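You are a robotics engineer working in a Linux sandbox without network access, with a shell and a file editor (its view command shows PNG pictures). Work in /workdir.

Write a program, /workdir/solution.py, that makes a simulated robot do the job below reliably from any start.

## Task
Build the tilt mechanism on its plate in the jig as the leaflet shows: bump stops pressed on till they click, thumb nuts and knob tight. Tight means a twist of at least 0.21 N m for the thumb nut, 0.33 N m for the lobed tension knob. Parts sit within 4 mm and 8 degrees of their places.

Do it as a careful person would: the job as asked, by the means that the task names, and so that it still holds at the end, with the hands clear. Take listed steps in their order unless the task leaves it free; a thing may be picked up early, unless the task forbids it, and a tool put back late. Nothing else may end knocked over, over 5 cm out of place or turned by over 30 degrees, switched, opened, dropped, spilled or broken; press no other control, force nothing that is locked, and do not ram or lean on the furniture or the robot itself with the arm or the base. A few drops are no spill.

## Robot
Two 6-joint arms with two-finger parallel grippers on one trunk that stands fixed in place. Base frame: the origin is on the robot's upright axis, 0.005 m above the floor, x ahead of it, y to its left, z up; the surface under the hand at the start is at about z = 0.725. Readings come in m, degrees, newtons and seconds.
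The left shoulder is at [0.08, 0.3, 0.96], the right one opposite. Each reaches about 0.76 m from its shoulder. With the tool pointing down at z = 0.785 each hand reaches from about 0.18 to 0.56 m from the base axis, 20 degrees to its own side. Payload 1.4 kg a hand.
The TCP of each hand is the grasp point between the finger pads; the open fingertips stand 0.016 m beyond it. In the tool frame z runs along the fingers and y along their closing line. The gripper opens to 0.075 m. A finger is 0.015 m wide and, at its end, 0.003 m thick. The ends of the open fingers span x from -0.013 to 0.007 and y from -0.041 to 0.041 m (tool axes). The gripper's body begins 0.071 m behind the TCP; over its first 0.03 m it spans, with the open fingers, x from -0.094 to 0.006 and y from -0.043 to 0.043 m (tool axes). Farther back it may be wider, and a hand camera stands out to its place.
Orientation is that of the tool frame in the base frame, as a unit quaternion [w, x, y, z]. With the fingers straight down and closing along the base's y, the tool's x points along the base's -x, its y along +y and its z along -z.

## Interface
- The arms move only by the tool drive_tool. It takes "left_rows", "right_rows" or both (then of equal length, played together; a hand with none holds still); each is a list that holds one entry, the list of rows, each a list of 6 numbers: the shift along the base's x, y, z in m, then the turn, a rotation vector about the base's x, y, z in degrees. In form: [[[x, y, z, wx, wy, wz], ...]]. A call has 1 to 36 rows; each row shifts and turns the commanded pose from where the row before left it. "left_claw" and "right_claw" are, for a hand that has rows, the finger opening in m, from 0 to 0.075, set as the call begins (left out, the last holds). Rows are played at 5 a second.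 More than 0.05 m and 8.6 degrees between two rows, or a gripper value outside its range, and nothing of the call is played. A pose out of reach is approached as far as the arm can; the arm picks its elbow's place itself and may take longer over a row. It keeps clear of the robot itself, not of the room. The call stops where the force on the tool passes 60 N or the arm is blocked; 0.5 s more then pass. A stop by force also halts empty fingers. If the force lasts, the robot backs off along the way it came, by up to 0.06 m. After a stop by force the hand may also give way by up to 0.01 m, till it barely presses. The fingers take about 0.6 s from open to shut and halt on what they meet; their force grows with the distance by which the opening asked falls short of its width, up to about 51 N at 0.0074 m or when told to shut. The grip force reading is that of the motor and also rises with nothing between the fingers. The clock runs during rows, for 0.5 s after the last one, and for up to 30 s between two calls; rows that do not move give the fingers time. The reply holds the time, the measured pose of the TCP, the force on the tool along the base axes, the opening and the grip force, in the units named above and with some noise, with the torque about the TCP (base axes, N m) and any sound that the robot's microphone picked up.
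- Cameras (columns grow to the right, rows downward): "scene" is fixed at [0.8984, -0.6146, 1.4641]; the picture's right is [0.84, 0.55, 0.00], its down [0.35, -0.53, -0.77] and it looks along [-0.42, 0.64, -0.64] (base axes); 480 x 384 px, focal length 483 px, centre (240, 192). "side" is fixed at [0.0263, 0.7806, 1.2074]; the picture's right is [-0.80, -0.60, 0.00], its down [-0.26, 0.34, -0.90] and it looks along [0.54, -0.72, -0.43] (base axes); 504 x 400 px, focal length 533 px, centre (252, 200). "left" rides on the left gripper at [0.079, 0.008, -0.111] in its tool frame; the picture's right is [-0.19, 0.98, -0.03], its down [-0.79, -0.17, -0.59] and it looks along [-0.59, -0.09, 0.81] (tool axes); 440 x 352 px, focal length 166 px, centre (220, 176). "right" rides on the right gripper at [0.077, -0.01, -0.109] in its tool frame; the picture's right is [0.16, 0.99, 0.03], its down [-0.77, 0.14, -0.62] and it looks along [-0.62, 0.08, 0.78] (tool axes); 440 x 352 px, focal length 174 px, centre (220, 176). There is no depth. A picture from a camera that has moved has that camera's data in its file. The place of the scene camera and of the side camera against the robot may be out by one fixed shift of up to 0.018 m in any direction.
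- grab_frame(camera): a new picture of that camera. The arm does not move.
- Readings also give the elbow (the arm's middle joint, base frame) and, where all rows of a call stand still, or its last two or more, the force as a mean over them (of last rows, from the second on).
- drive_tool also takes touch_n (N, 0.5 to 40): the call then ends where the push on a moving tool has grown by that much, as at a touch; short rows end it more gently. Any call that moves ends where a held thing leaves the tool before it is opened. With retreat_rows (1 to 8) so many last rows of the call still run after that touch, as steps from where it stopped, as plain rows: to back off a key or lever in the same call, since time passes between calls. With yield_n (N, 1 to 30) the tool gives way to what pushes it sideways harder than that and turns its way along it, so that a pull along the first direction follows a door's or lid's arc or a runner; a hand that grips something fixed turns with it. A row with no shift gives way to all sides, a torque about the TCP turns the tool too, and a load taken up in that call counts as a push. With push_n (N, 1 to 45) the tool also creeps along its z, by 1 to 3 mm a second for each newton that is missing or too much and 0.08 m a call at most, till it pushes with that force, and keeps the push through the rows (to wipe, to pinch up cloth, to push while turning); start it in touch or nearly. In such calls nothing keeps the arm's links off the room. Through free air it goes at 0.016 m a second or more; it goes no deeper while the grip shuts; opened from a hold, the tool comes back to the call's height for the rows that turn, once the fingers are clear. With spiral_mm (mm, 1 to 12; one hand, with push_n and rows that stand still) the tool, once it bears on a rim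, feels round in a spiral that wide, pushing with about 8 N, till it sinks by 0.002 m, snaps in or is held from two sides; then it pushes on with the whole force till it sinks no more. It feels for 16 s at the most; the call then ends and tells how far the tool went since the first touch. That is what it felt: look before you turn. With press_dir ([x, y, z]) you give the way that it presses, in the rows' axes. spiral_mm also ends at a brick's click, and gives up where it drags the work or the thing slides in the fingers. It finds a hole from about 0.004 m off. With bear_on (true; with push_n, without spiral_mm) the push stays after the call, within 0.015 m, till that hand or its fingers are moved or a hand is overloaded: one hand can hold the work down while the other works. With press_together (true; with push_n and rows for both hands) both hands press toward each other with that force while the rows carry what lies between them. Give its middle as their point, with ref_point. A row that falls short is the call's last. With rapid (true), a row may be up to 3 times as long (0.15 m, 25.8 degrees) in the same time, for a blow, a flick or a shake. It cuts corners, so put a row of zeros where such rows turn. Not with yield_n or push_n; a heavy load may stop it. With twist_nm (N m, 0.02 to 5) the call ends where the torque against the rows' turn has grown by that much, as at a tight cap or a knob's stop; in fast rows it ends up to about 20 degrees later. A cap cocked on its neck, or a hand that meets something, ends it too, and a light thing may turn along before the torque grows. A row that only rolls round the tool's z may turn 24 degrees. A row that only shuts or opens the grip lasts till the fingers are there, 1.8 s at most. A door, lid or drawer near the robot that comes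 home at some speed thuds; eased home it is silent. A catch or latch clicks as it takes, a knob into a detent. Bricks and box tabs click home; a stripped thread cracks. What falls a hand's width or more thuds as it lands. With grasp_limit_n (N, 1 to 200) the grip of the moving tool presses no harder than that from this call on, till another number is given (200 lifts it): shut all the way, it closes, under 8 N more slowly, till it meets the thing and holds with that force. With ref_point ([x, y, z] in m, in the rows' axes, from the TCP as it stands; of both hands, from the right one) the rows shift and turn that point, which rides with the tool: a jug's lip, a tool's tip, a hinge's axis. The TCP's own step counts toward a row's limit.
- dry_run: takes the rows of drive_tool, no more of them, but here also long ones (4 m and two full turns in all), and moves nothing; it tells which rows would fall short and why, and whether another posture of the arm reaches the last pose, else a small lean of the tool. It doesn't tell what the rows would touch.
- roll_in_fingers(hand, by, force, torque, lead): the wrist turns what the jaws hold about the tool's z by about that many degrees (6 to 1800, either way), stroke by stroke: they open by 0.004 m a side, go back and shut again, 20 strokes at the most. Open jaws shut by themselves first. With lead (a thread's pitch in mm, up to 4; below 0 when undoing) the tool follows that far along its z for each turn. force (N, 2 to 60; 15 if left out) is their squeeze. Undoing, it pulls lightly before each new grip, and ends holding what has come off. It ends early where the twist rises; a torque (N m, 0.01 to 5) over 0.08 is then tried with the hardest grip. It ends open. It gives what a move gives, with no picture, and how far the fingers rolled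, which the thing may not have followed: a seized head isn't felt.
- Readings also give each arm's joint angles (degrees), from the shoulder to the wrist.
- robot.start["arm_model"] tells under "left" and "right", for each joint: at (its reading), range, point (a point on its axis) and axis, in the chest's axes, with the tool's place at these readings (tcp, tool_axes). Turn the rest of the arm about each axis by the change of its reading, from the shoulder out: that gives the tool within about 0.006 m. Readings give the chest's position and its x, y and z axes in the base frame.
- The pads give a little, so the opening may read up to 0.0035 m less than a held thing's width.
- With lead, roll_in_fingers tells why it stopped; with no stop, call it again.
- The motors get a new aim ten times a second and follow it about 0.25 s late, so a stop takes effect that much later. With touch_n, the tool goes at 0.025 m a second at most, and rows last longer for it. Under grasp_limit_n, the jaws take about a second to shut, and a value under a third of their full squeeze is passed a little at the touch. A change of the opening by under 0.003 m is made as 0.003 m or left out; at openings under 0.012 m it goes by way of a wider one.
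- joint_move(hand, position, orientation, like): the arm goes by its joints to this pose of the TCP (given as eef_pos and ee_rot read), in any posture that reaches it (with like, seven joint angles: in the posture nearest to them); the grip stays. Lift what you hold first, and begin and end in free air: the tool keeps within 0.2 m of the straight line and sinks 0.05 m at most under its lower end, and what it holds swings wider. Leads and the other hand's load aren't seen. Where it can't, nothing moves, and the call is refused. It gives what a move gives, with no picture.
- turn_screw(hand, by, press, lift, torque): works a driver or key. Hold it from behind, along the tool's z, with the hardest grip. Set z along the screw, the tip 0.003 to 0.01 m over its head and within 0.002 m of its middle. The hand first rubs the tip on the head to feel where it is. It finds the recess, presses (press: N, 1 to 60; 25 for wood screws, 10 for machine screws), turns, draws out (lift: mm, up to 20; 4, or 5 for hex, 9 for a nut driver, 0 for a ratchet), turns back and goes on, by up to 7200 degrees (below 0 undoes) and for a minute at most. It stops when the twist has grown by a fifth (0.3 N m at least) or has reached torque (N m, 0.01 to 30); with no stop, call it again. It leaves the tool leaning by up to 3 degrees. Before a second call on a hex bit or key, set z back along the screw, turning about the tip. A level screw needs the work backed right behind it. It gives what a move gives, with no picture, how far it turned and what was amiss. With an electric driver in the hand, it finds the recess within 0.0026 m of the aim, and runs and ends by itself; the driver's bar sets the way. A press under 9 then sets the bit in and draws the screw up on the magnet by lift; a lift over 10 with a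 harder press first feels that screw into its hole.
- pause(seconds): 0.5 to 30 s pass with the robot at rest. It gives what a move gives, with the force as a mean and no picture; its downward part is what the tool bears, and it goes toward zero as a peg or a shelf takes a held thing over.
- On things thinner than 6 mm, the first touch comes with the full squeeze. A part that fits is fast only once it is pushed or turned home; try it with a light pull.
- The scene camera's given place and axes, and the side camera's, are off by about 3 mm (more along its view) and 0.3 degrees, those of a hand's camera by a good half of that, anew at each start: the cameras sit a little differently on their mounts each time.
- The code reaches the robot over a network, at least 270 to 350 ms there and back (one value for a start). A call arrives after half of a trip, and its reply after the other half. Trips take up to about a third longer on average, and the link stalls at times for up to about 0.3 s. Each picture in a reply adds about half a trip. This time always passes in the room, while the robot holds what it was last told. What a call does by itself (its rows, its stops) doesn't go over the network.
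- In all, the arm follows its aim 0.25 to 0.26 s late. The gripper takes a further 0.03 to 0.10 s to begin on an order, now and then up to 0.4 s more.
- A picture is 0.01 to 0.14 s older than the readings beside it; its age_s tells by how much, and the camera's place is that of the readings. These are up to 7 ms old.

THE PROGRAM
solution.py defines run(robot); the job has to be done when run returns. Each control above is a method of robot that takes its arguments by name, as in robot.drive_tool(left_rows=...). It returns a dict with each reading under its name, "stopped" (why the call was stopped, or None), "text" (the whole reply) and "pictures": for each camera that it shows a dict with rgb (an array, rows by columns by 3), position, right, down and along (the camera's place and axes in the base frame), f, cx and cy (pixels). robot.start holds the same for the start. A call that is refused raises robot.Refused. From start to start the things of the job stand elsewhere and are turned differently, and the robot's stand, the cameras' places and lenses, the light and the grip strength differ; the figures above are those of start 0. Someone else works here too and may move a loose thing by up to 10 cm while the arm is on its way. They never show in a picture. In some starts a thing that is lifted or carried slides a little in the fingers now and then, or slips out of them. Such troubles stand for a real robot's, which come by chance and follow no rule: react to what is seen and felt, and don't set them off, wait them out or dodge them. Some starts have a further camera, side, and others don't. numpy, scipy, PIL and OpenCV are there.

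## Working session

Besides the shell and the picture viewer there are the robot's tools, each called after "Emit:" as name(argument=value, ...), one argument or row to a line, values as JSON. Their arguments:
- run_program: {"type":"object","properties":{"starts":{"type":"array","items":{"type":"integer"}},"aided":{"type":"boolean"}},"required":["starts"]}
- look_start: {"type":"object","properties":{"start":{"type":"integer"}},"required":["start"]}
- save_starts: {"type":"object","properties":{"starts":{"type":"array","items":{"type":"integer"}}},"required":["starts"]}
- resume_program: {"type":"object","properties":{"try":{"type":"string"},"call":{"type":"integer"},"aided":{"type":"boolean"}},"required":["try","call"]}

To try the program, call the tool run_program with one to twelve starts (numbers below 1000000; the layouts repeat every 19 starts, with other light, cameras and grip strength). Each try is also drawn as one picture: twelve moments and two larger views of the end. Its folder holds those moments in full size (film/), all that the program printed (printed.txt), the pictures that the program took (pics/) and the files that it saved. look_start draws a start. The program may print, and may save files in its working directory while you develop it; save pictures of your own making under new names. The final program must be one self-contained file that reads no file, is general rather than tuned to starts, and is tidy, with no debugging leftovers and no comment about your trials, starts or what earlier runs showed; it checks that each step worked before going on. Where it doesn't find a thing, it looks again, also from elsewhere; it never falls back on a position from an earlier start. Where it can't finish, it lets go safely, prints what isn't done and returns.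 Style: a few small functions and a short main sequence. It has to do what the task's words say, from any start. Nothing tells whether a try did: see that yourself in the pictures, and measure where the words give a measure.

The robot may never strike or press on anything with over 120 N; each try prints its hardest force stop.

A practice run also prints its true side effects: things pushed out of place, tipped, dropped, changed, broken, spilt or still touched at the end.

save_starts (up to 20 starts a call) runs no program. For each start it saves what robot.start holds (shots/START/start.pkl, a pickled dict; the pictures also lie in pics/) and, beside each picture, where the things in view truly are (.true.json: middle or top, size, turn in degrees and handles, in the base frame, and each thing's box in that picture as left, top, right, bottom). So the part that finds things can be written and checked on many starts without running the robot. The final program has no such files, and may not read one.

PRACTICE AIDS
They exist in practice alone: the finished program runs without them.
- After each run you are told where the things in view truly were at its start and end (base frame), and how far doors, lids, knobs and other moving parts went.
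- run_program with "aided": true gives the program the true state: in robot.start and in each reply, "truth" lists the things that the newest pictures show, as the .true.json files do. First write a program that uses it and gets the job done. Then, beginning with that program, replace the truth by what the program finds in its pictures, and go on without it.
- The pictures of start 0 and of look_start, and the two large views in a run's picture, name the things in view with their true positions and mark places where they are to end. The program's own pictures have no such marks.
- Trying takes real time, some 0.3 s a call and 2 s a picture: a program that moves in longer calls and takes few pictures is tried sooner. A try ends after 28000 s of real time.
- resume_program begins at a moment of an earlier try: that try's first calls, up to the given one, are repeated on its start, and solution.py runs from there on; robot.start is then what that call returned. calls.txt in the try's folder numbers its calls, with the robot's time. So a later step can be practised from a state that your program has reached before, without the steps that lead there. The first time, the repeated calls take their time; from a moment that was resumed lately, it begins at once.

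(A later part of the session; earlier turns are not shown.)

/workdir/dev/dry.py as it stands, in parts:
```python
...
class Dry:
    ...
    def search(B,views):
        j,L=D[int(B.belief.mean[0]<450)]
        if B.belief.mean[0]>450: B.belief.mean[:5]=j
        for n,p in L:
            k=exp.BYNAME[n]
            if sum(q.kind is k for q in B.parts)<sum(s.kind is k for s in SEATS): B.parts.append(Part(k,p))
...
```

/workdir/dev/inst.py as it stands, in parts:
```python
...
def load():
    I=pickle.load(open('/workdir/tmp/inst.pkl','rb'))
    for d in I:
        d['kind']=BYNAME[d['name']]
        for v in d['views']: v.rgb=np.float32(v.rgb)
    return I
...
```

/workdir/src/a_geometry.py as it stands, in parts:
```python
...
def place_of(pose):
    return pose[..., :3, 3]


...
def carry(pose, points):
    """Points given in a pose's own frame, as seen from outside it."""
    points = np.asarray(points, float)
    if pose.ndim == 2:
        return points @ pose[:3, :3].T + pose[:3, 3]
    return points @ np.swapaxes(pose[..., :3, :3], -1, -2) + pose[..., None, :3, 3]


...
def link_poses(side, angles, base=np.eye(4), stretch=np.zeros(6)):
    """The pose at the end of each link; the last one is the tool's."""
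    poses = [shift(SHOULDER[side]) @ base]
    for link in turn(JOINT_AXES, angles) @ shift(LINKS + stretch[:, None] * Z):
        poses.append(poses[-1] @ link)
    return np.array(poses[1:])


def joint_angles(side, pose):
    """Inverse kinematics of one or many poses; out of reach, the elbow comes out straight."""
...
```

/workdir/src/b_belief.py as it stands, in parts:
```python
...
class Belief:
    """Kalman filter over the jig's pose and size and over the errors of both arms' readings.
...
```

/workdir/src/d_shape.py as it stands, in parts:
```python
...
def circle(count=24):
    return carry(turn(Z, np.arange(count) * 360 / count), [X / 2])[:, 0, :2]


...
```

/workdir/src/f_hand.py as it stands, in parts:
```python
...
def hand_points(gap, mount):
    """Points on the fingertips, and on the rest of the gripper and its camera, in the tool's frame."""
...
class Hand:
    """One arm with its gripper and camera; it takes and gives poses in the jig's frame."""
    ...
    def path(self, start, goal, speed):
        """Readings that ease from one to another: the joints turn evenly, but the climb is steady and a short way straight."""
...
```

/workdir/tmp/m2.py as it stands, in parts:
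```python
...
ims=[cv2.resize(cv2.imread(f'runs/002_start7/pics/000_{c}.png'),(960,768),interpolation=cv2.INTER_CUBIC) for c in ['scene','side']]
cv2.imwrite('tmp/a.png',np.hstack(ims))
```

Emit:
run_program(
  starts=[0,1,2,3,4,5],
  aided=true,
)

```text
start 0: the program ran to its end; ended at 87 s after 52 calls; force stops 0; side effects: none; picture: runs/012_start0/film.png
truly, at the start (base frame, m): saddle bush middle [0.404, 0.287, 0.736], turned 99.0 degrees; saddle bush middle [0.613, 0.298, 0.748], turned 118.0 degrees; pivot pin middle [0.484, 0.367, 0.756], turned -86.0 degrees; small spring middle [0.414, 0.116, 0.733], turned 56.0 degrees; height lever rod middle [0.547, 0.428, 0.756], turned -86.0 degrees; spacer sleeve middle [0.539, 0.275, 0.752], turned 7.0 degrees; spacer sleeve middle [0.512, 0.227, 0.752], turned 34.0 degrees; spacer sleeve middle [0.614, 0.24, 0.752], turned 105.0 degrees; spacer sleeve middle [0.662, 0.148, 0.752], turned 53.0 degrees; mechanism cover middle [0.562, -0.205, 0.764], turned 79.0 degrees; tension spring middle [0.713, -0.093, 0.757], turned 16.0 degrees; thrust disc middle [0.65, -0.146, 0.747], turned -86.0 degrees; bump stop middle [0.483, 0.219, 0.745], turned -157.0 degrees; bump stop middle [0.431, 0.075, 0.745], turned -132.0 degrees; thumb nut middle [0.431, -0.151, 0.732], turned -64.0 degrees; thumb nut middle [0.444, -0.073, 0.744], turned 139.0 degrees
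truly, at the end (base frame, m): saddle bush middle [0.404, 0.287, 0.736], turned 99.0 degrees; saddle bush middle [0.613, 0.298, 0.748], turned 118.0 degrees; pivot pin middle [0.484, 0.367, 0.756], turned -86.0 degrees; small spring middle [0.414, 0.116, 0.733], turned 56.0 degrees; height lever rod middle [0.547, 0.428, 0.756], turned -86.0 degrees; spacer sleeve middle [0.539, 0.275, 0.752], turned 7.0 degrees; spacer sleeve middle [0.512, 0.227, 0.752], turned 34.0 degrees; spacer sleeve middle [0.614, 0.24, 0.752], turned 105.0 degrees; spacer sleeve middle [0.662, 0.148, 0.752], turned 53.0 degrees; mechanism cover middle [0.562, -0.205, 0.764], turned 79.0 degrees; tension spring middle [0.713, -0.093, 0.757], turned 16.0 degrees; thrust disc middle [0.65, -0.146, 0.747], turned -86.0 degrees; bump stop middle [0.483, 0.219, 0.745], turned -157.0 degrees; bump stop middle [0.431, 0.075, 0.745], turned -132.0 degrees; thumb nut middle [0.431, -0.151, 0.732], turned -64.0 degrees; thumb nut middle [0.444, -0.073, 0.744], turned 139.0 degrees
h,path,gap,**k)
                ~~~~~~~^^^^^^^^^^^^^^^^
  File "/workdir/src/f_hand.py", line 102, in follow
    self.take(self.robot.drive_tool(**options))
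              ~~~~~~~~~~~~~~~~~~~~~^^^^^^^^^^^
  File "/workdir/dev/harness.py", line 12, in f
    r=getattr(s._r,name)(**k);s.n+=1;s.t=r.get('t',s.t);s.truth=r.get('truth',s.truth);s.last=r
           ~~~~~~~~~~~~^^
Refused: row 3 steps farther than a row can; nothing moved

start 1: the program ran to its end; ended at 91 s after 52 calls; force stops 0; side effects: none; picture: runs/012_start1/film.png
truly, at the start (base frame, m): saddle bush middle [0.549, 0.166, 0.752], turned 137.0 degrees; saddle bush middle [0.423, 0.182, 0.752], turned -71.0 degrees; pivot pin middle [0.481, 0.292, 0.759], turned 94.0 degrees; small spring middle [0.567, 0.196, 0.749], turned -120.0 degrees; height lever rod middle [0.541, 0.35, 0.759], turned -86.0 degrees; spacer sleeve middle [0.492, 0.203, 0.756], turned -3.0 degrees; spacer sleeve middle [0.5, 0.159, 0.756], turned -175.0 degrees; spacer sleeve middle [0.692, 0.024, 0.756], turned -56.0 degrees; spacer sleeve middle [0.704, -0.084, 0.756], turned -104.0 degrees; mechanism cover middle [0.552, -0.248, 0.767], turned 92.0 degrees; tension spring middle [0.649, 0.051, 0.76], turned -95.0 degrees; thrust disc middle [0.635, -0.196, 0.751], turned -86.0 degrees; bump stop middle [0.647, 0.311, 0.749], turned -69.0 degrees; bump stop middle [0.54, 0.266, 0.749], turned -106.0 degrees; thumb nut middle [0.438, -0.177, 0.748], turned 10.0 degrees; thumb nut middle [0.46, -0.147, 0.748], turned 126.0 degrees
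truly, at the end (base frame, m): saddle bush middle [0.549, 0.166, 0.752], turned 137.0 degrees; saddle bush middle [0.423, 0.182, 0.752], turned -71.0 degrees; pivot pin middle [0.481, 0.292, 0.759], turned 94.0 degrees; small spring middle [0.567, 0.196, 0.749], turned -120.0 degrees; height lever rod middle [0.541, 0.35, 0.759], turned -86.0 degrees; spacer sleeve middle [0.492, 0.203, 0.756], turned -3.0 degrees; spacer sleeve middle [0.5, 0.159, 0.756], turned -175.0 degrees; spacer sleeve middle [0.692, 0.024, 0.756], turned -56.0 degrees; spacer sleeve middle [0.704, -0.084, 0.756], turned -104.0 degrees; mechanism cover middle [0.552, -0.248, 0.767], turned 92.0 degrees; tension spring middle [0.649, 0.051, 0.76], turned -95.0 degrees; thrust disc middle [0.635, -0.196, 0.751], turned -86.0 degrees; bump stop middle [0.647, 0.311, 0.749], turned -69.0 degrees; bump stop middle [0.54, 0.266, 0.749], turned -106.0 degrees; thumb nut middle [0.438, -0.177, 0.748], turned 10.0 degrees; thumb nut middle [0.46, -0.147, 0.748], turned 126.0 degrees
h,path,gap,**k)
                ~~~~~~~^^^^^^^^^^^^^^^^
  File "/workdir/src/f_hand.py", line 102, in follow
    self.take(self.robot.drive_tool(**options))
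              ~~~~~~~~~~~~~~~~~~~~~^^^^^^^^^^^
  File "/workdir/dev/harness.py", line 12, in f
    r=getattr(s._r,name)(**k);s.n+=1;s.t=r.get('t',s.t);s.truth=r.get('truth',s.truth);s.last=r
           ~~~~~~~~~~~~^^
Refused: row 3 steps farther than a row can; nothing moved

start 2: the program ran to its end; ended at 89 s after 52 calls; force stops 0; side effects: none; picture: runs/012_start2/film.png
truly, at the start (base frame, m): saddle bush middle [0.415, -0.102, 0.761], turned -108.0 degrees; saddle bush middle [0.594, 0.381, 0.761], turned 106.0 degrees; pivot pin middle [0.441, 0.36, 0.769], turned 95.0 degrees; small spring middle [0.492, 0.25, 0.758], turned -90.0 degrees; height lever rod middle [0.503, 0.424, 0.769], turned -85.0 degrees; spacer sleeve middle [0.642, 0.345, 0.765], turned 101.0 degrees; spacer sleeve middle [0.436, 0.218, 0.765], turned -143.0 degrees; spacer sleeve middle [0.621, 0.255, 0.765], turned 67.0 degrees; spacer sleeve middle [0.639, 0.065, 0.765], turned -145.0 degrees; mechanism cover middle [0.527, -0.216, 0.777], turned 89.0 degrees; tension spring middle [0.645, 0.002, 0.77], turned -180.0 degrees; thrust disc middle [0.617, -0.153, 0.76], turned -85.0 degrees; bump stop middle [0.398, 0.038, 0.758], turned 98.0 degrees; bump stop middle [0.441, 0.271, 0.758], turned 25.0 degrees; thumb nut middle [0.625, -0.244, 0.757], turned -23.0 degrees; thumb nut middle [0.396, -0.154, 0.745], turned 55.0 degrees
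truly, at the end (base frame, m): saddle bush middle [0.415, -0.102, 0.761], turned -108.0 degrees; saddle bush middle [0.594, 0.381, 0.761], turned 106.0 degrees; pivot pin middle [0.441, 0.36, 0.769], turned 95.0 degrees; small spring middle [0.492, 0.25, 0.758], turned -90.0 degrees; height lever rod middle [0.503, 0.424, 0.769], turned -85.0 degrees; spacer sleeve middle [0.642, 0.345, 0.765], turned 101.0 degrees; spacer sleeve middle [0.436, 0.218, 0.765], turned -143.0 degrees; spacer sleeve middle [0.621, 0.255, 0.765], turned 67.0 degrees; spacer sleeve middle [0.639, 0.065, 0.765], turned -145.0 degrees; mechanism cover middle [0.527, -0.216, 0.777], turned 89.0 degrees; tension spring middle [0.645, 0.002, 0.77], turned -180.0 degrees; thrust disc middle [0.617, -0.153, 0.76], turned -85.0 degrees; bump stop middle [0.398, 0.038, 0.758], turned 98.0 degrees; bump stop middle [0.441, 0.271, 0.758], turned 25.0 degrees; thumb nut middle [0.625, -0.244, 0.757], turned -23.0 degrees; thumb nut middle [0.396, -0.154, 0.745], turned 55.0 degrees
h,path,gap,**k)
                ~~~~~~~^^^^^^^^^^^^^^^^
  File "/workdir/src/f_hand.py", line 102, in follow
    self.take(self.robot.drive_tool(**options))
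              ~~~~~~~~~~~~~~~~~~~~~^^^^^^^^^^^
  File "/workdir/dev/harness.py", line 12, in f
    r=getattr(s._r,name)(**k);s.n+=1;s.t=r.get('t',s.t);s.truth=r.get('truth',s.truth);s.last=r
           ~~~~~~~~~~~~^^
Refused: row 3 steps farther than a row can; nothing moved

start 3: the program ran to its end; ended at 86 s after 52 calls; force stops 0; side effects: none; picture: runs/012_start3/film.png
truly, at the start (base frame, m): saddle bush middle [0.481, 0.227, 0.746], turned -160.0 degrees; saddle bush middle [0.403, 0.153, 0.746], turned 166.0 degrees; pivot pin middle [0.481, 0.326, 0.753], turned 88.0 degrees; small spring middle [0.683, 0.346, 0.742], turned -148.0 degrees; height lever rod middle [0.549, 0.381, 0.753], turned -92.0 degrees; spacer sleeve middle [0.672, 0.288, 0.749], turned 96.0 degrees; spacer sleeve middle [0.553, 0.236, 0.749], turned 38.0 degrees; spacer sleeve middle [0.638, 0.173, 0.749], turned -70.0 degrees; spacer sleeve middle [0.634, 0.082, 0.749], turned -102.0 degrees; mechanism cover middle [0.508, -0.223, 0.761], turned 88.0 degrees; tension spring middle [0.67, -0.126, 0.754], turned 106.0 degrees; thrust disc middle [0.594, -0.196, 0.745], turned -92.0 degrees; bump stop middle [0.377, 0.197, 0.733], turned -169.0 degrees; bump stop middle [0.422, 0.261, 0.743], turned 134.0 degrees; thumb nut middle [0.4, 0.004, 0.741], turned 102.0 degrees; thumb nut middle [0.38, -0.127, 0.729], turned -12.0 degrees
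truly, at the end (base frame, m): saddle bush middle [0.481, 0.227, 0.746], turned -160.0 degrees; saddle bush middle [0.403, 0.153, 0.746], turned 166.0 degrees; pivot pin middle [0.481, 0.326, 0.753], turned 88.0 degrees; small spring middle [0.683, 0.346, 0.742], turned -148.0 degrees; height lever rod middle [0.549, 0.381, 0.753], turned -92.0 degrees; spacer sleeve middle [0.672, 0.288, 0.749], turned 96.0 degrees; spacer sleeve middle [0.553, 0.236, 0.749], turned 38.0 degrees; spacer sleeve middle [0.638, 0.173, 0.749], turned -70.0 degrees; spacer sleeve middle [0.634, 0.082, 0.749], turned -102.0 degrees; mechanism cover middle [0.508, -0.223, 0.761], turned 88.0 degrees; tension spring middle [0.67, -0.126, 0.754], turned 106.0 degrees; thrust disc middle [0.594, -0.196, 0.745], turned -92.0 degrees; bump stop middle [0.377, 0.197, 0.733], turned -169.0 degrees; bump stop middle [0.422, 0.261, 0.743], turned 134.0 degrees; thumb nut middle [0.4, 0.004, 0.741], turned 102.0 degrees; thumb nut middle [0.38, -0.127, 0.729], turned -12.0 degrees
h,path,gap,**k)
                ~~~~~~~^^^^^^^^^^^^^^^^
  File "/workdir/src/f_hand.py", line 102, in follow
    self.take(self.robot.drive_tool(**options))
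              ~~~~~~~~~~~~~~~~~~~~~^^^^^^^^^^^
  File "/workdir/dev/harness.py", line 12, in f
    r=getattr(s._r,name)(**k);s.n+=1;s.t=r.get('t',s.t);s.truth=r.get('truth',s.truth);s.last=r
           ~~~~~~~~~~~~^^
Refused: row 3 steps farther than a row can; nothing moved

start 4: the program ran to its end; ended at 237 s after 702 calls; force stops 0; side effects: none; picture: runs/012_start4/film.png
truly, at the start (base frame, m): saddle bush middle [0.427, 0.203, 0.752], turned 29.0 degrees; saddle bush middle [0.403, 0.155, 0.752], turned -93.0 degrees; pivot pin middle [0.471, 0.299, 0.76], turned -90.0 degrees; small spring middle [0.407, 0.086, 0.749], turned 146.0 degrees; height lever rod middle [0.536, 0.356, 0.76], turned -90.0 degrees; spacer sleeve middle [0.377, 0.238, 0.745], turned 29.0 degrees; spacer sleeve middle [0.531, 0.187, 0.756], turned -46.0 degrees; spacer sleeve middle [0.66, 0.183, 0.756], turned 113.0 degrees; spacer sleeve middle [0.621, -0.055, 0.756], turned 167.0 degrees; mechanism cover middle [0.494, -0.239, 0.768], turned 96.0 degrees; tension spring middle [0.646, 0.08, 0.761], turned -90.0 degrees; thrust disc middle [0.598, -0.219, 0.751], turned -90.0 degrees; bump stop middle [0.442, 0.152, 0.749], turned 155.0 degrees; bump stop middle [0.628, 0.268, 0.749], turned 146.0 degrees; thumb nut middle [0.399, -0.161, 0.748], turned 67.0 degrees; thumb nut middle [0.384, -0.032, 0.739], turned -150.0 degrees
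truly, at the end (base frame, m): saddle bush middle [0.427, 0.203, 0.752], turned 29.0 degrees; saddle bush middle [0.403, 0.155, 0.752], turned -93.0 degrees; pivot pin middle [0.471, 0.299, 0.76], turned -90.0 degrees; small spring middle [0.407, 0.086, 0.749], turned 146.0 degrees; height lever rod middle [0.536, 0.356, 0.76], turned -90.0 degrees; spacer sleeve middle [0.377, 0.238, 0.745], turned 29.0 degrees; spacer sleeve middle [0.531, 0.187, 0.756], turned -46.0 degrees; spacer sleeve middle [0.66, 0.183, 0.756], turned 113.0 degrees; spacer sleeve middle [0.621, -0.055, 0.756], turned 167.0 degrees; mechanism cover middle [0.494, -0.239, 0.768], turned 96.0 degrees; tension spring middle [0.646, 0.08, 0.761], turned -90.0 degrees; thrust disc middle [0.598, -0.219, 0.751], turned -90.0 degrees; bump stop middle [0.442, 0.152, 0.749], turned 155.0 degrees; bump stop middle [0.628, 0.268, 0.749], turned 146.0 degrees; thumb nut middle [0.399, -0.161, 0.748], turned 67.0 degrees; thumb nut middle [0.384, -0.032, 0.739], turned -150.0 degrees

start 5: the program ran to its end; ended at 251 s after 702 calls; force stops 0; side effects: none; picture: runs/012_start5/film.png
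truly, at the start (base frame, m): saddle bush middle [0.606, 0.326, 0.753], turned 104.0 degrees; saddle bush middle [0.457, 0.221, 0.753], turned 92.0 degrees; pivot pin middle [0.448, 0.343, 0.76], turned -88.0 degrees; small spring middle [0.402, 0.261, 0.749], turned -111.0 degrees; height lever rod middle [0.513, 0.403, 0.76], turned -88.0 degrees; spacer sleeve middle [0.635, 0.316, 0.756], turned 75.0 degrees; spacer sleeve middle [0.366, 0.153, 0.745], turned 7.0 degrees; spacer sleeve middle [0.656, -0.004, 0.756], turned 110.0 degrees; spacer sleeve middle [0.566, -0.125, 0.756], turned -102.0 degrees; mechanism cover middle [0.497, -0.231, 0.768], turned 124.0 degrees; tension spring middle [0.651, -0.089, 0.761], turned -152.0 degrees; thrust disc middle [0.6, -0.18, 0.752], turned -88.0 degrees; bump stop middle [0.399, 0.214, 0.75], turned 174.0 degrees; bump stop middle [0.392, 0.178, 0.75], turned -128.0 degrees; thumb nut middle [0.387, 0.094, 0.748], turned 57.0 degrees; thumb nut middle [0.372, -0.166, 0.736], turned 87.0 degrees
truly, at the end (base frame, m): saddle bush middle [0.606, 0.326, 0.753], turned 104.0 degrees; saddle bush middle [0.457, 0.221, 0.753], turned 92.0 degrees; pivot pin middle [0.448, 0.343, 0.76], turned -88.0 degrees; small spring middle [0.402, 0.261, 0.749], turned -111.0 degrees; height lever rod middle [0.513, 0.403, 0.76], turned -88.0 degrees; spacer sleeve middle [0.635, 0.316, 0.756], turned 75.0 degrees; spacer sleeve middle [0.366, 0.153, 0.745], turned 7.0 degrees; spacer sleeve middle [0.656, -0.004, 0.756], turned 110.0 degrees; spacer sleeve middle [0.566, -0.125, 0.756], turned -102.0 degrees; mechanism cover middle [0.497, -0.231, 0.768], turned 124.0 degrees; tension spring middle [0.651, -0.089, 0.761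], turned -152.0 degrees; thrust disc middle [0.6, -0.18, 0.752], turned -88.0 degrees; bump stop middle [0.399, 0.214, 0.75], turned 174.0 degrees; bump stop middle [0.392, 0.178, 0.75], turned -128.0 degrees; thumb nut middle [0.387, 0.094, 0.748], turned 57.0 degrees; thumb nut middle [0.372, -0.166, 0.736], turned 87.0 degrees
```

```bash
cd /workdir && for s in 0 1 2 3; do head -4 runs/012_start$s/log.txt; done; head -8 runs/012_start4/log.txt | cut -c1-300; python - <<'E'
import pickle,re,collections
c=collections.Counter()
for s in(4,5):
    for side,P,t in pickle.load(open(f'runs/012_start{s}/out.pkl','rb')): c[re.sub(r'[-0-9.]+','N',t)[:170]]+=1
for k,v in c.most_common(12): print(v,repr(k))
E
```

```text
370 88   plain [-0.08  0.48 -0.2  -0.   -0.02  0.  ] [0.33 0.44 2.1  0.17 0.25 0.05] [0.07 0.44 0.23 0.13 0.04 0.11]
370 88    rest [-0.1   0.62  0.25 -0.01 -0.06 -0.02] [0.94 0.56 1.79 0.17 0.24 0.07] [0.11 0.38 0.3  0.2  0.04 0.07]
370 88    d1.5 [ 0.6   0.15  0.02  0.03 -0.05  0.04] [0.56 0.5  0.23 0.15 0.1  0.12] [0.1  0.11 0.19 0.16 0.11 0.13]
370 88      d3 [ 0.12  0.47 -0.72  0.17 -0.09  0.12] [0.49 0.6  0.66 0.06 0.12 0.16] [0.08 0.1  0.25 0.21 0.08 0.15]
370 88   plain [-0.6  -0.45 -0.55 -0.1   0.17  0.07] [0.79 1.21 2.15 0.15 0.33 0.06] [0.16 0.43 0.24 0.08 0.06 0.15]
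370 88    rest [-0.33 -0.73  0.08 -0.09  0.1   0.04] [1.07 0.48 2.11 0.19 0.33 0.06] [0.07 0.36 0.14 0.14 0.03 0.06]
370 88    d1.5 [ 0.28 -0.25 -0.85 -0.02  0.01  0.08] [0.65 0.63 0.88 0.12 0.11 0.15] [0.11 0.1  0.21 0.21 0.11 0.06]
370 88      d3 [ 0.55 -0.18 -0.35 -0.01 -0.02  0.16] [0.63 0.7  0.44 0.13 0.07 0.1 ] [0.11 0.11 0.17 0.13 0.13 0.14]
370 88   plain [ 0.13  0.42  2.2  -0.17 -0.11  0.09] [0.79 0.67 1.05 0.07 0.08 0.1 ] [0.12 0.19 0.24 0.21 0.01 0.12]
370 88    rest [ 0.17  0.68  1.47 -0.05  0.05  0.09] [1.01 1.32 2.17 0.22 0.29 0.1 ] [0.17 0.34 0.12 0.13 0.03 0.08]
370 88    d1.5 [-0.25 -0.05  1.42 -0.03  0.05  0.17] [0.57 0.59 0.88 0.06 0.17 0.12] [0.08 0.2  0.25 0.22 0.09 0.1 ]
370 88      d3 [-0.08 -0.25  0.72 -0.02 -0.13  0.21] [0.65 0.97 1.9  0.13 0.18 0.13] [0.11 0.28 0.26 0.21 0.04 0.11]
370 88   plain [-0.27 -0.72  1.25  0.17 -0.13 -0.19] [1.   1.35 0.88 0.15 0.23 0.05] [0.16 0.19 0.18 0.13 0.04 0.14]
370 88    rest [ 0.18 -1.08 -0.03  0.04  0.09 -0.19] [1.43 0.78 2.68 0.21 0.32 0.05] [0.06 0.42 0.34 0.15 0.03 0.07]
370 88    d1.5 [ 0.57  0.25  0.2  -0.04  0.07  0.1 ] [0.89 0.61 1.03 0.1  0.14 0.1 ] [0.09 0.24 0.25 0.14 0.13 0.16]
370 88      d3 [ 0.68  0.68 -0.03 -0.08  0.14  0.14] [1.08 0.5  1.35 0.11 0.16 0.11] [0.12 0.17 0.17 0.16 0.09 0.15]
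22 every row is in reach
12 every row is in reach
16 every row is in reach
21 every row is in reach
22 every row is in reach
13 every row is in reach
17 every row is in reach
20 every row is in reach
1173 'every row is in reach'
23 "right hand would fall short: row N, N (row N: the arm would meet the robot's body; short by N m and N degrees; no clear posture reaches the last pose from here; it does w"
23 "right hand would fall short: row N, N, N (row N: the arm would meet the robot's body; short by N m and N degrees; no clear posture reaches the last pose from here; it doe"
21 "left hand would fall short: row N, N (row N: the arm would meet the robot's body; short by N m and N degrees; no clear posture reaches the last pose from here; it does wi"
20 "left hand would fall short: row N, N, N (row N: the arm would meet the robot's body; short by N m and N degrees; no clear posture reaches the last pose from here; it does"
16 "left hand would fall short: row N (row N: the arm would meet the robot's body; short by N m and N degrees; no clear posture reaches the last pose from here; it does with "
13 "left hand would fall short: row N, N, N, N (row N: the arm would meet the robot's body; short by N m and N degrees; no clear posture reaches the last pose from here; it d"
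13 "right hand would fall short: row N, N, N, N (row N: the arm would meet the robot's body; short by N m and N degrees; no clear posture reaches the last pose from here; it "
9 "right hand would fall short: row N, N, N, N, N (row N: the arm would meet the robot's body; short by N m and N degrees; no clear posture reaches the last pose from here; "
9 "right hand would fall short: row N (row N: the arm would meet the robot's body; short by N m and N degrees; no clear posture reaches the last pose from here; it does with"
7 "left hand would fall short: row N, N, N, N, N, N, N, N (row N: the arm would meet the robot's body; short by N m and N degrees; no clear posture reaches the last pose fro"
7 "right hand would fall short: row N, N, N, N, N, N (row N: the arm would meet the robot's body; short by N m and N degrees; no clear posture reaches the last pose from her"
```

```bash
cd /workdir && cat > tmp/body.py <<'E'
import sys,pickle,re;sys.path[:0]=['/workdir/src','/workdir/dev']
from f_hand import *
np.set_printoptions(precision=1,suppress=True,linewidth=200)
R=[]
for s in(4,5):
    class Rb: start=pickle.load(open(f'shots/{s}/start.pkl','rb'))
    D=pickle.load(open(f'runs/012_start{s}/out.pkl','rb'));h=Hand(Rb,Belief(),D[0][0]);sg=1 if h.side=='left' else -1
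    for side,P,t in D:
        bad='body' in t
        if bad: i=int(re.search(r'row (\d+)',t).group(1));S=[(P[i],1),(P[i-1],0)]
        elif 'every' in t: S=[(P[-1],0)]
        else: print(t[:100]);continue
        for T,b in S:
            q=joint_angles(side,T);L=link_poses(side,q)
            R.append((b,q,np.array([place_of(L[1]),place_of(L[2]),place_of(L[3]),place_of(T@h.mount),place_of(T),carry(T,[-44,0,-90])])*[1,sg,1]))
b=np.array([r[0] for r in R])>0;Q=np.array([r[1] for r in R]);P=np.array([r[2] for r in R]);print(len(b),b.sum())
im=np.full((700,1500,3),255,np.uint8)
for k,name in enumerate(['elbow','j4','j5','cam','tcp']):
    for bb,p in sorted(zip(b,P[:,k].tolist())):
        c=(0,0,255) if bb else (0,160,0)
        cv2.circle(im,(int(k*300+p[0]*.6),int(10+(600-p[1])*.5)),1,c,-1);cv2.circle(im,(int(k*300+p[0]*.6),int(690-(p[2]-720)*.5)),1,c,-1)
    cv2.putText(im,name,(k*300+5,15),0,.5,(0,0,0))
    for x in(0,100,200): cv2.line(im,(int(k*300+x*.6),0),(int(k*300+x*.6),700),(200,200,200))
cv2.imwrite('tmp/a.png',im);pickle.dump((b,Q,P),open('tmp/body.pkl','wb'))
E
python tmp/body.py
```

```text
1627 227
```

View /workdir/tmp/a.png

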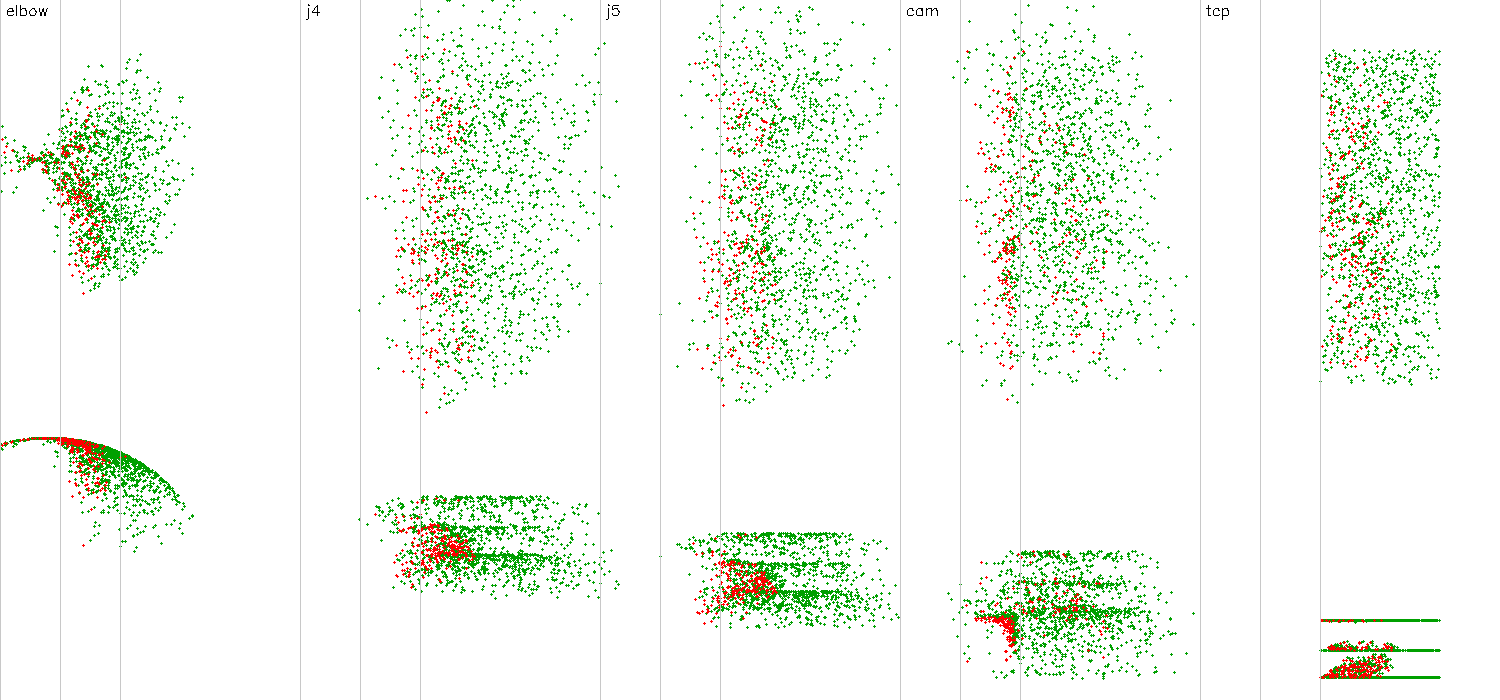

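```bash
cd /workdir && cat > tmp/body2.py <<'E'
import sys,pickle,re;sys.path[:0]=['/workdir/src','/workdir/dev']
from f_hand import *
np.set_printoptions(precision=1,suppress=True,linewidth=200)
R=[]
for s in(4,5):
    class Rb: start=pickle.load(open(f'shots/{s}/start.pkl','rb'))
    D=pickle.load(open(f'runs/012_start{s}/out.pkl','rb'));h=Hand(Rb,Belief(),D[0][0]);sg=1 if h.side=='left' else -1;pts=hand_points(75,h.mount)[1]
    for side,P,t in D:
        if 'body' in t: i=int(re.search(r'row (\d+)',t).group(1));S=[(P[i],1),(P[i-1],0)]
        else: S=[(P[-1],0)]
        for T,b in S: R.append((b,carry(T,pts)*[1,sg,1]))
b=np.array([r[0] for r in R])>0;P=np.array([r[1] for r in R],np.float32);best=[]
for X0 in(130,140,150,160,170):
  for Z1 in(815,825,835,845,855):
   for Z0 in(700,780,800,810):
    d=np.hypot(np.maximum(P[...,0]-X0,0),np.maximum(np.maximum(P[...,2]-Z1,Z0-P[...,2]),0)).min(1)
    for t in(5,10,15,20,25,30,35): best.append((((d<t)!=b).sum(),(b&(d>=t)).sum(),X0,Z0,Z1,t))
print(sorted(best)[:8])
for X0,Z1 in((175,860),(180,865),(185,870),(190,875)):
    m=((P[...,0]<X0)&(P[...,2]<Z1)).any(1);print(X0,Z1,(b&~m).sum(),(~b&m).sum())
E
python tmp/body2.py | sed 's/np.int64//g'
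```

```text
Traceback (most recent call last):
  File "/workdir/tmp/body2.py", line 12, in <module>
    b=np.array([r[0] for r in R])>0;P=np.array([r[1] for r in R],np.float32);best=[]
                                      ~~~~~~~~^^^^^^^^^^^^^^^^^^^^^^^^^^^^^^
ValueError: setting an array element with a sequence. The requested array has an inhomogeneous shape after 1 dimensions. The detected shape was (1627,) + inhomogeneous part.
```

```bash
cd /workdir && sed -i 's/P=np.array(\[r\[1\] for r in R\],np.float32)/P=np.array([np.resize(r[1],(2200,3)) for r in R],np.float32);print(len(R[0][1]))/' tmp/body2.py; python tmp/body2.py | sed 's/np.int64//g'
```

```text
1392
[((116), (63), 160, 780, 845, 5), ((118), (71), 160, 800, 845, 5), ((122), (63), 160, 700, 845, 5), ((128), (82), 160, 810, 845, 5), ((134), (55), 150, 800, 845, 15), ((134), (70), 140, 800, 835, 25), ((134), (92), 150, 800, 835, 15), ((136), (51), 150, 780, 845, 15)]
175 860 8 274
180 865 5 372
185 870 4 416
190 875 3 468
```

```bash
cd /workdir && cat > dev/lg <<'E'
#!/bin/bash
# lg run from to : compact log
awk -v a=$2 -v b=$3 '$1>=a && $1<=b' /workdir/runs/$1/log.txt | grep -v -E "> feel_hold|checkp${4:+|$4}" | sed -E 's/ +/ /g; s/\[ /[/g; s/-0\. /0 /g; s/([0-9])\. /\1 /g; s/\.\]/]/g; s/ \]/]/g' | cut -c1-${W:-190}
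E
chmod +x dev/lg; dev/lg 011_start7 213 227 look; dev/lg 011_start1 217 226 look;  dev/lg 011_start0 303 322 look | cut -c1-150; dev/lg 011_start10 216 225 look; grep -h -B3 "left the tool" runs/011*/log.txt | cut -c1-200
```

```text
 213 426 < feel_hold (0.42 0.71)
 214 428 r 3r [27.5 -32.4 31.4] err [-1.4 -0.4 -3.5 -0.1 0.3 0.1] F [1 0 0] gap 14.2 part [28.5 -32.5 13.5] t0.3 
 215 429 r 1r [28.7 -32.5 34.1] err [-0.2 -0.5 -0.8 -0.1 0.1 -0.3] F [8 5 -2] gap 14.8 part [29.8 -32.5 16.2] t0.1 
 216 430 r 1r [29.9 -32.1 35.2] err [1 -0.2 0.2 0.2 0 0.2] F [9 6 -2] gap 14.8 part [31 -32.1 17.2] t0.2 
 217 431 r 1r [28.3 -33.9 33.2] err [-0.6 -1.9 -1.7 -0.1 0.2 0.1] F [-4 -2 1] gap 14.8 part [29.3 -34 15.3] t0.2 
 218 433 r 7r [30.1 -31.5 30.4] err [1.2 0.5 5.5 0.4 -0.2 0] F [-2 -1 2] gap 14.8 part [31.2 -31.4 12.5] t0.5 
 219 441 r 33r [29.6 -32.5 25] err [0.7 -0.6 0.1 0 0 -0.2] F [2 2 -0] gap 14.8 part [30.7 -32.6 7.1] t0.1 
 220 443 r 4r [29.8 -32.2 22.2] err [0.8 -0.2 5.3 0.3 -0.1 -0.2] F [1 0 2] gap 14.8 part [30.9 -32.2 4.3] t0.3 
 221 445 r 10r [29.6 -31.2 19.7] err [0.6 0.8 2.8 0.6 0.3 0.1] F [-4 -3 13] gap 14.8 part [30.5 -31.1 1.8] t0.7 {'push_n': 15, 'press_dir': [0, 0, -1]} 
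 222 448 r 10r [29.8 -30.3 16.4] err [0.8 1.7 -0.5 0.9 2 0.2] F [-6 -6 26] gap 14.8 part [30.2 -30.1 -1.5] t2.2 {'push_n': 30, 'press_dir': [0, 0, -1]} 
 223 451 r 10r [28.6 -31.3 8] err [-0.5 0.8 -8.9 -0.2 4.2 0.3] F [-7 -8 40] gap 14.8 part [28.4 -31.5 -9.9] t4.2 {'push_n': 45, 'press_dir': [0, 0, -1]} 
 224 451 < feel_hold (-0.07 0.01)
 225 453 r 1r [30 -34.6 9.1] err [-0.1 0.3 -0.1 0 0 0] F [-7 -6 39] gap 14.8 part [29.6 -34.8 -9] t4.2 
 225 453 > let_go right 16
 226 454 r 3r [29.7 -30.7 8.8] err [-0.3 3.9 -0.3 0.9 0.6 0.2] F [-4 -6 39] gap 24.0 part [29.2 -30.6 -9.2] t4.9 heard: snap
 227 456 r 5r [31.3 -28.7 14.9] err [1.6 2.1 -18.9 1 -1.2 0] F [-4 -3 32] gap 24.0 
 217 420 < feel_hold (-0.12 0.19)
 218 422 r 3r [28.4 -32.4 32.9] err [-0.1 -0.3 -0.9 -0.2 -0.3 0] F [7 6 -0] gap 14.8 part [30 -32.3 16.1] t0.3 
 219 423 r 1r [27.3 -33.3 31.1] err [-1.2 -1.1 -2.7 -0.2 0.7 0] F [-11 -7 2] gap 14.8 part [28.6 -33.2 14.3] t0.8 
 220 424 r 1r [28.1 -31.5 31.7] err [-0.4 0.7 -2.1 0 0.1 0.1] F [11 8 -2] gap 14.8 part [29.6 -31.3 14.9] t0.1 
 221 425 r 1r [28.2 -33.1 31.7] err [-0.3 -1 -2.1 -0.1 0.4 0] F [-1 0 -1] gap 14.8 part [29.5 -33 14.9] t0.4 
 222 427 r 7r [29.2 -33.8 25.7] err [0.7 -1.6 1.9 0.3 -0.2 -0.3] F [-2 0 -0] gap 14.8 part [30.8 -33.5 8.9] t0.4 
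 223 429 r 4r [30.1 -32.8 22.5] err [1.6 -0.7 6.7 0.3 -0.3 -0.3] F [1 1 2] gap 14.8 part [31.7 -32.6 5.7] t0.5 
 224 432 r 10r [29.9 -32.5 19.9] err [1.4 -0.2 4.1 0.4 -0.4 -0.3] F [-5 -3 12] gap 14.8 part [31.5 -32.2 3.1] t0.6 {'push_n': 15, 'press_dir': [0, 0, -1]} 
 225 434 r 10r [29.7 -32.6 16.7] err [1.1 -0.3 0.9 0.3 0.5 -0.1] F [-7 -4 27] gap 14.8 part [31.1 -32.4 -0.1] t0.5 {'push_n': 30, 'press_dir': [0, 0, -1]} heard: snap
 226 437 r 10r [28.5 -33.1 8.4] err [-0.2 -0.7 -7.3 -0.5 2.7 0.3] F [-7 -5 39] gap 14.8 part [29.2 -33.1 -8.5] t2.7 {'push_n': 45, 'press_dir': [0, 0, -1]} 
 303 630 l 17r [31.5 4.3 52.7] err [2 0.4 3 0 -0.4 0.1] F [-8 4 1] gap 22.9 part [32.1 4.4 28] t0.4 
 303 630 > enter left [30 4 4] t0.0 6
 304 630 < feel_hold (0.37 0.32)
 305 632 l 3r [28.4 3.7 41.1] err [-1.4 -0.6 2.7 -0.2 0.2 -0.2] F [-1 0 1] gap 22.9 part [28.5 3.3 15.7] t0.3 
 306 633 l 1r [28.6 3.7 40.9] err [-1.2 -0.6 2.5 0 0.2 0.2] F [2 -2 3] gap 22.9 part [28.8 3.4 15.5] t0.2 
 307 634 l 1r [29.9 4.9 41.1] err [0.1 0.6 2.7 -0.1 0.2 0.3] F [8 -5 2] gap 22.9 part [30 4.6 15.7] t0.2 
 308 635 l 1r [29.2 4.1 40.4] err [-0.6 -0.2 2 -0.2 0.2 -0.3] F [-3 1 4] gap 22.9 part [29.3 3.7 15] t0.3 
 309 637 l 8r [29.6 4 39.8] err [-0.2 -0.3 11.4 -0.2 0.1 -0.4] F [1 -1 8] gap 22.9 part [29.8 3.6 14.4] t0.2 
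 310 645 l 33r [29.1 2.7 40.2] err [-0.7 -1.6 11.8 -0.2 -0.3 -0.5] F [9 -5 6] gap 22.9 part [29.4 2.4 14.8] t0.3 
 311 646 l 3r [29.2 3.3 40.9] err [-0.6 -1 -2.5 -0.2 -0.3 -0.5] F [-4 2 2] gap 22.9 part [29.5 2.9 15.5] t0.3 
 312 646 < feel_hold (0.48 0.47)
 313 648 l 1r [30 3.4 40.4] err [0.6 -0.6 2.5 -0.2 0.3 -0.2] F [-8 6 3] gap 22.9 part [30.5 3.3 15.5] t0.4 
 314 649 l 1r [29.7 3.1 40.5] err [0.3 -0.9 2.7 0 0 0.1] F [3 -1 4] gap 22.9 part [30.3 3.1 15.7] t0.0 
 315 650 l 1r [29.5 3.5 40.4] err [0.1 -0.5 2.5 -0.1 -0.1 0.1] F [3 -1 6] gap 22.9 part [30.2 3.5 15.5] t0.1 
 316 651 l 1r [29.2 3.2 39.8] err [-0.2 -0.7 1.9 -0.1 -0.1 0.1] F [-2 1 6] gap 22.9 part [29.9 3.2 14.9] t0.1 
 317 654 l 8r [28.8 3.1 39.5] err [-0.6 -0.9 11.6 -0.2 -0.3 0.1] F [2 0 8] gap 22.9 part [29.5 3 14.6] t0.4 
 318 661 l 33r [29.1 2.6 39.3] err [-0.3 -1.3 11.4 -0.2 -0.1 -0.1] F [-6 5 9] gap 22.9 part [29.8 2.6 14.4] t0.2 
 319 662 l 3r [29.6 3.6 40.5] err [0.2 -0.4 -2.4 -0.2 -0.2 0] F [-3 2 4] gap 22.9 part [30.3 3.5 15.6] t0.3 
 320 662 < feel_hold (0.49 0.52)
 321 664 l 1r [28.8 2.7 39.9] err [-0.4 -1.3 2.2 -0.2 0 -0.1] F [-7 6 6] gap 22.9 part [29.6 2.7 15.2] t0.2 
 322 665 l 1r [29.8 3.9 39.9] err [0.6 0 2.3 -0.3 -0.1 0] F [0 0 5] gap 22.9 part [30.7 3.9 15.3] t0.3 
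 216 432 l 22r [30.5 -35.1 57.2] err [1.1 -3.2 9 0.2 -0.7 0] F [-1 1 1] gap 14.2 part [31.4 -35.2 38] t0.7 
 216 432 > enter left [30 -32 4] t0.0 10
 217 432 < feel_hold (0.02 0.24)
 218 435 l 3r [27.9 -31.9 36.3] err [-1.6 0 -0.4 0.3 -0.1 -0.1] F [1 -2 1] gap 14.2 part [28.4 -32 16.6] t0.3 
 219 436 l 1r [29.6 -30.9 35.6] err [0.1 1 -1.1 -0.2 0 -0.1] F [0 -1 1] gap 14.2 part [30.1 -31.1 15.9] t0.2 
 220 437 l 1r [30.4 -31.2 35.9] err [0.9 0.7 -0.8 0.3 0.2 -0.1] F [-6 4 0] gap 14.2 part [30.8 -31.2 16.2] t0.4 
 221 438 l 1r [29 -31.8 33.3] err [-0.5 0.1 -3.4 0.1 0.2 0.2] F [7 -5 -1] gap 14.2 part [29.4 -31.9 13.6] t0.3 
 222 440 l 7r [29.2 -31.4 32.3] err [-0.3 0.4 5.6 0.1 0.2 0.2] F [-2 0 2] gap 14.2 part [29.6 -31.5 12.6] t0.3 
 223 448 l 33r [30 -32.6 23.4] err [0.5 -0.7 -3.3 -0.1 0.1 0.2] F [10 -8 -3] gap 15.0 part [30.5 -32.7 3.7] t0.2 heard: snap
 224 449 l 4r [29.4 -32.7 21.9] err [-0.1 -0.8 3.2 -0.1 0.1 0.2] F [0 1 3] gap 15.0 part [29.8 -32.9 2.2] t0.2 
 225 452 l 10r [30.1 -32.3 20.5] err [0.6 -0.5 1.8 -0.2 0.2 0.1] F [-3 2 14] gap 15.0 part [30.6 -32.5 0.8] t0.2 {'push_n': 15, 'press_dir': [0, 0, -1]} 
 270   541  < feel_hold (0.24 0.21)
 270   541 > set_aside  Way(left c4.5 w14 at[-28. 252.  20.] lean-24 hd1 ->[129. 356.   1.] t6)
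 271   542  l 1r [-16.8 250.8  25.9] err [ 12.7  -2.1 -38.8  -0.2  -3.5  -0.5] F [  8.  -1. -24.] gap 13.8 part [-39.8 250.5   8.6] t86.3  
 272   545  l 29r [ -8.8 263.9  84.6] err [-131.4 -103.8   38.3   32.8   71.    37.6] F [-0. -1. -1.] gap 0.0 part [-30.8 262.   66.2] t82.5  stopped in row 6 (left hand): the held thing left the tool
```

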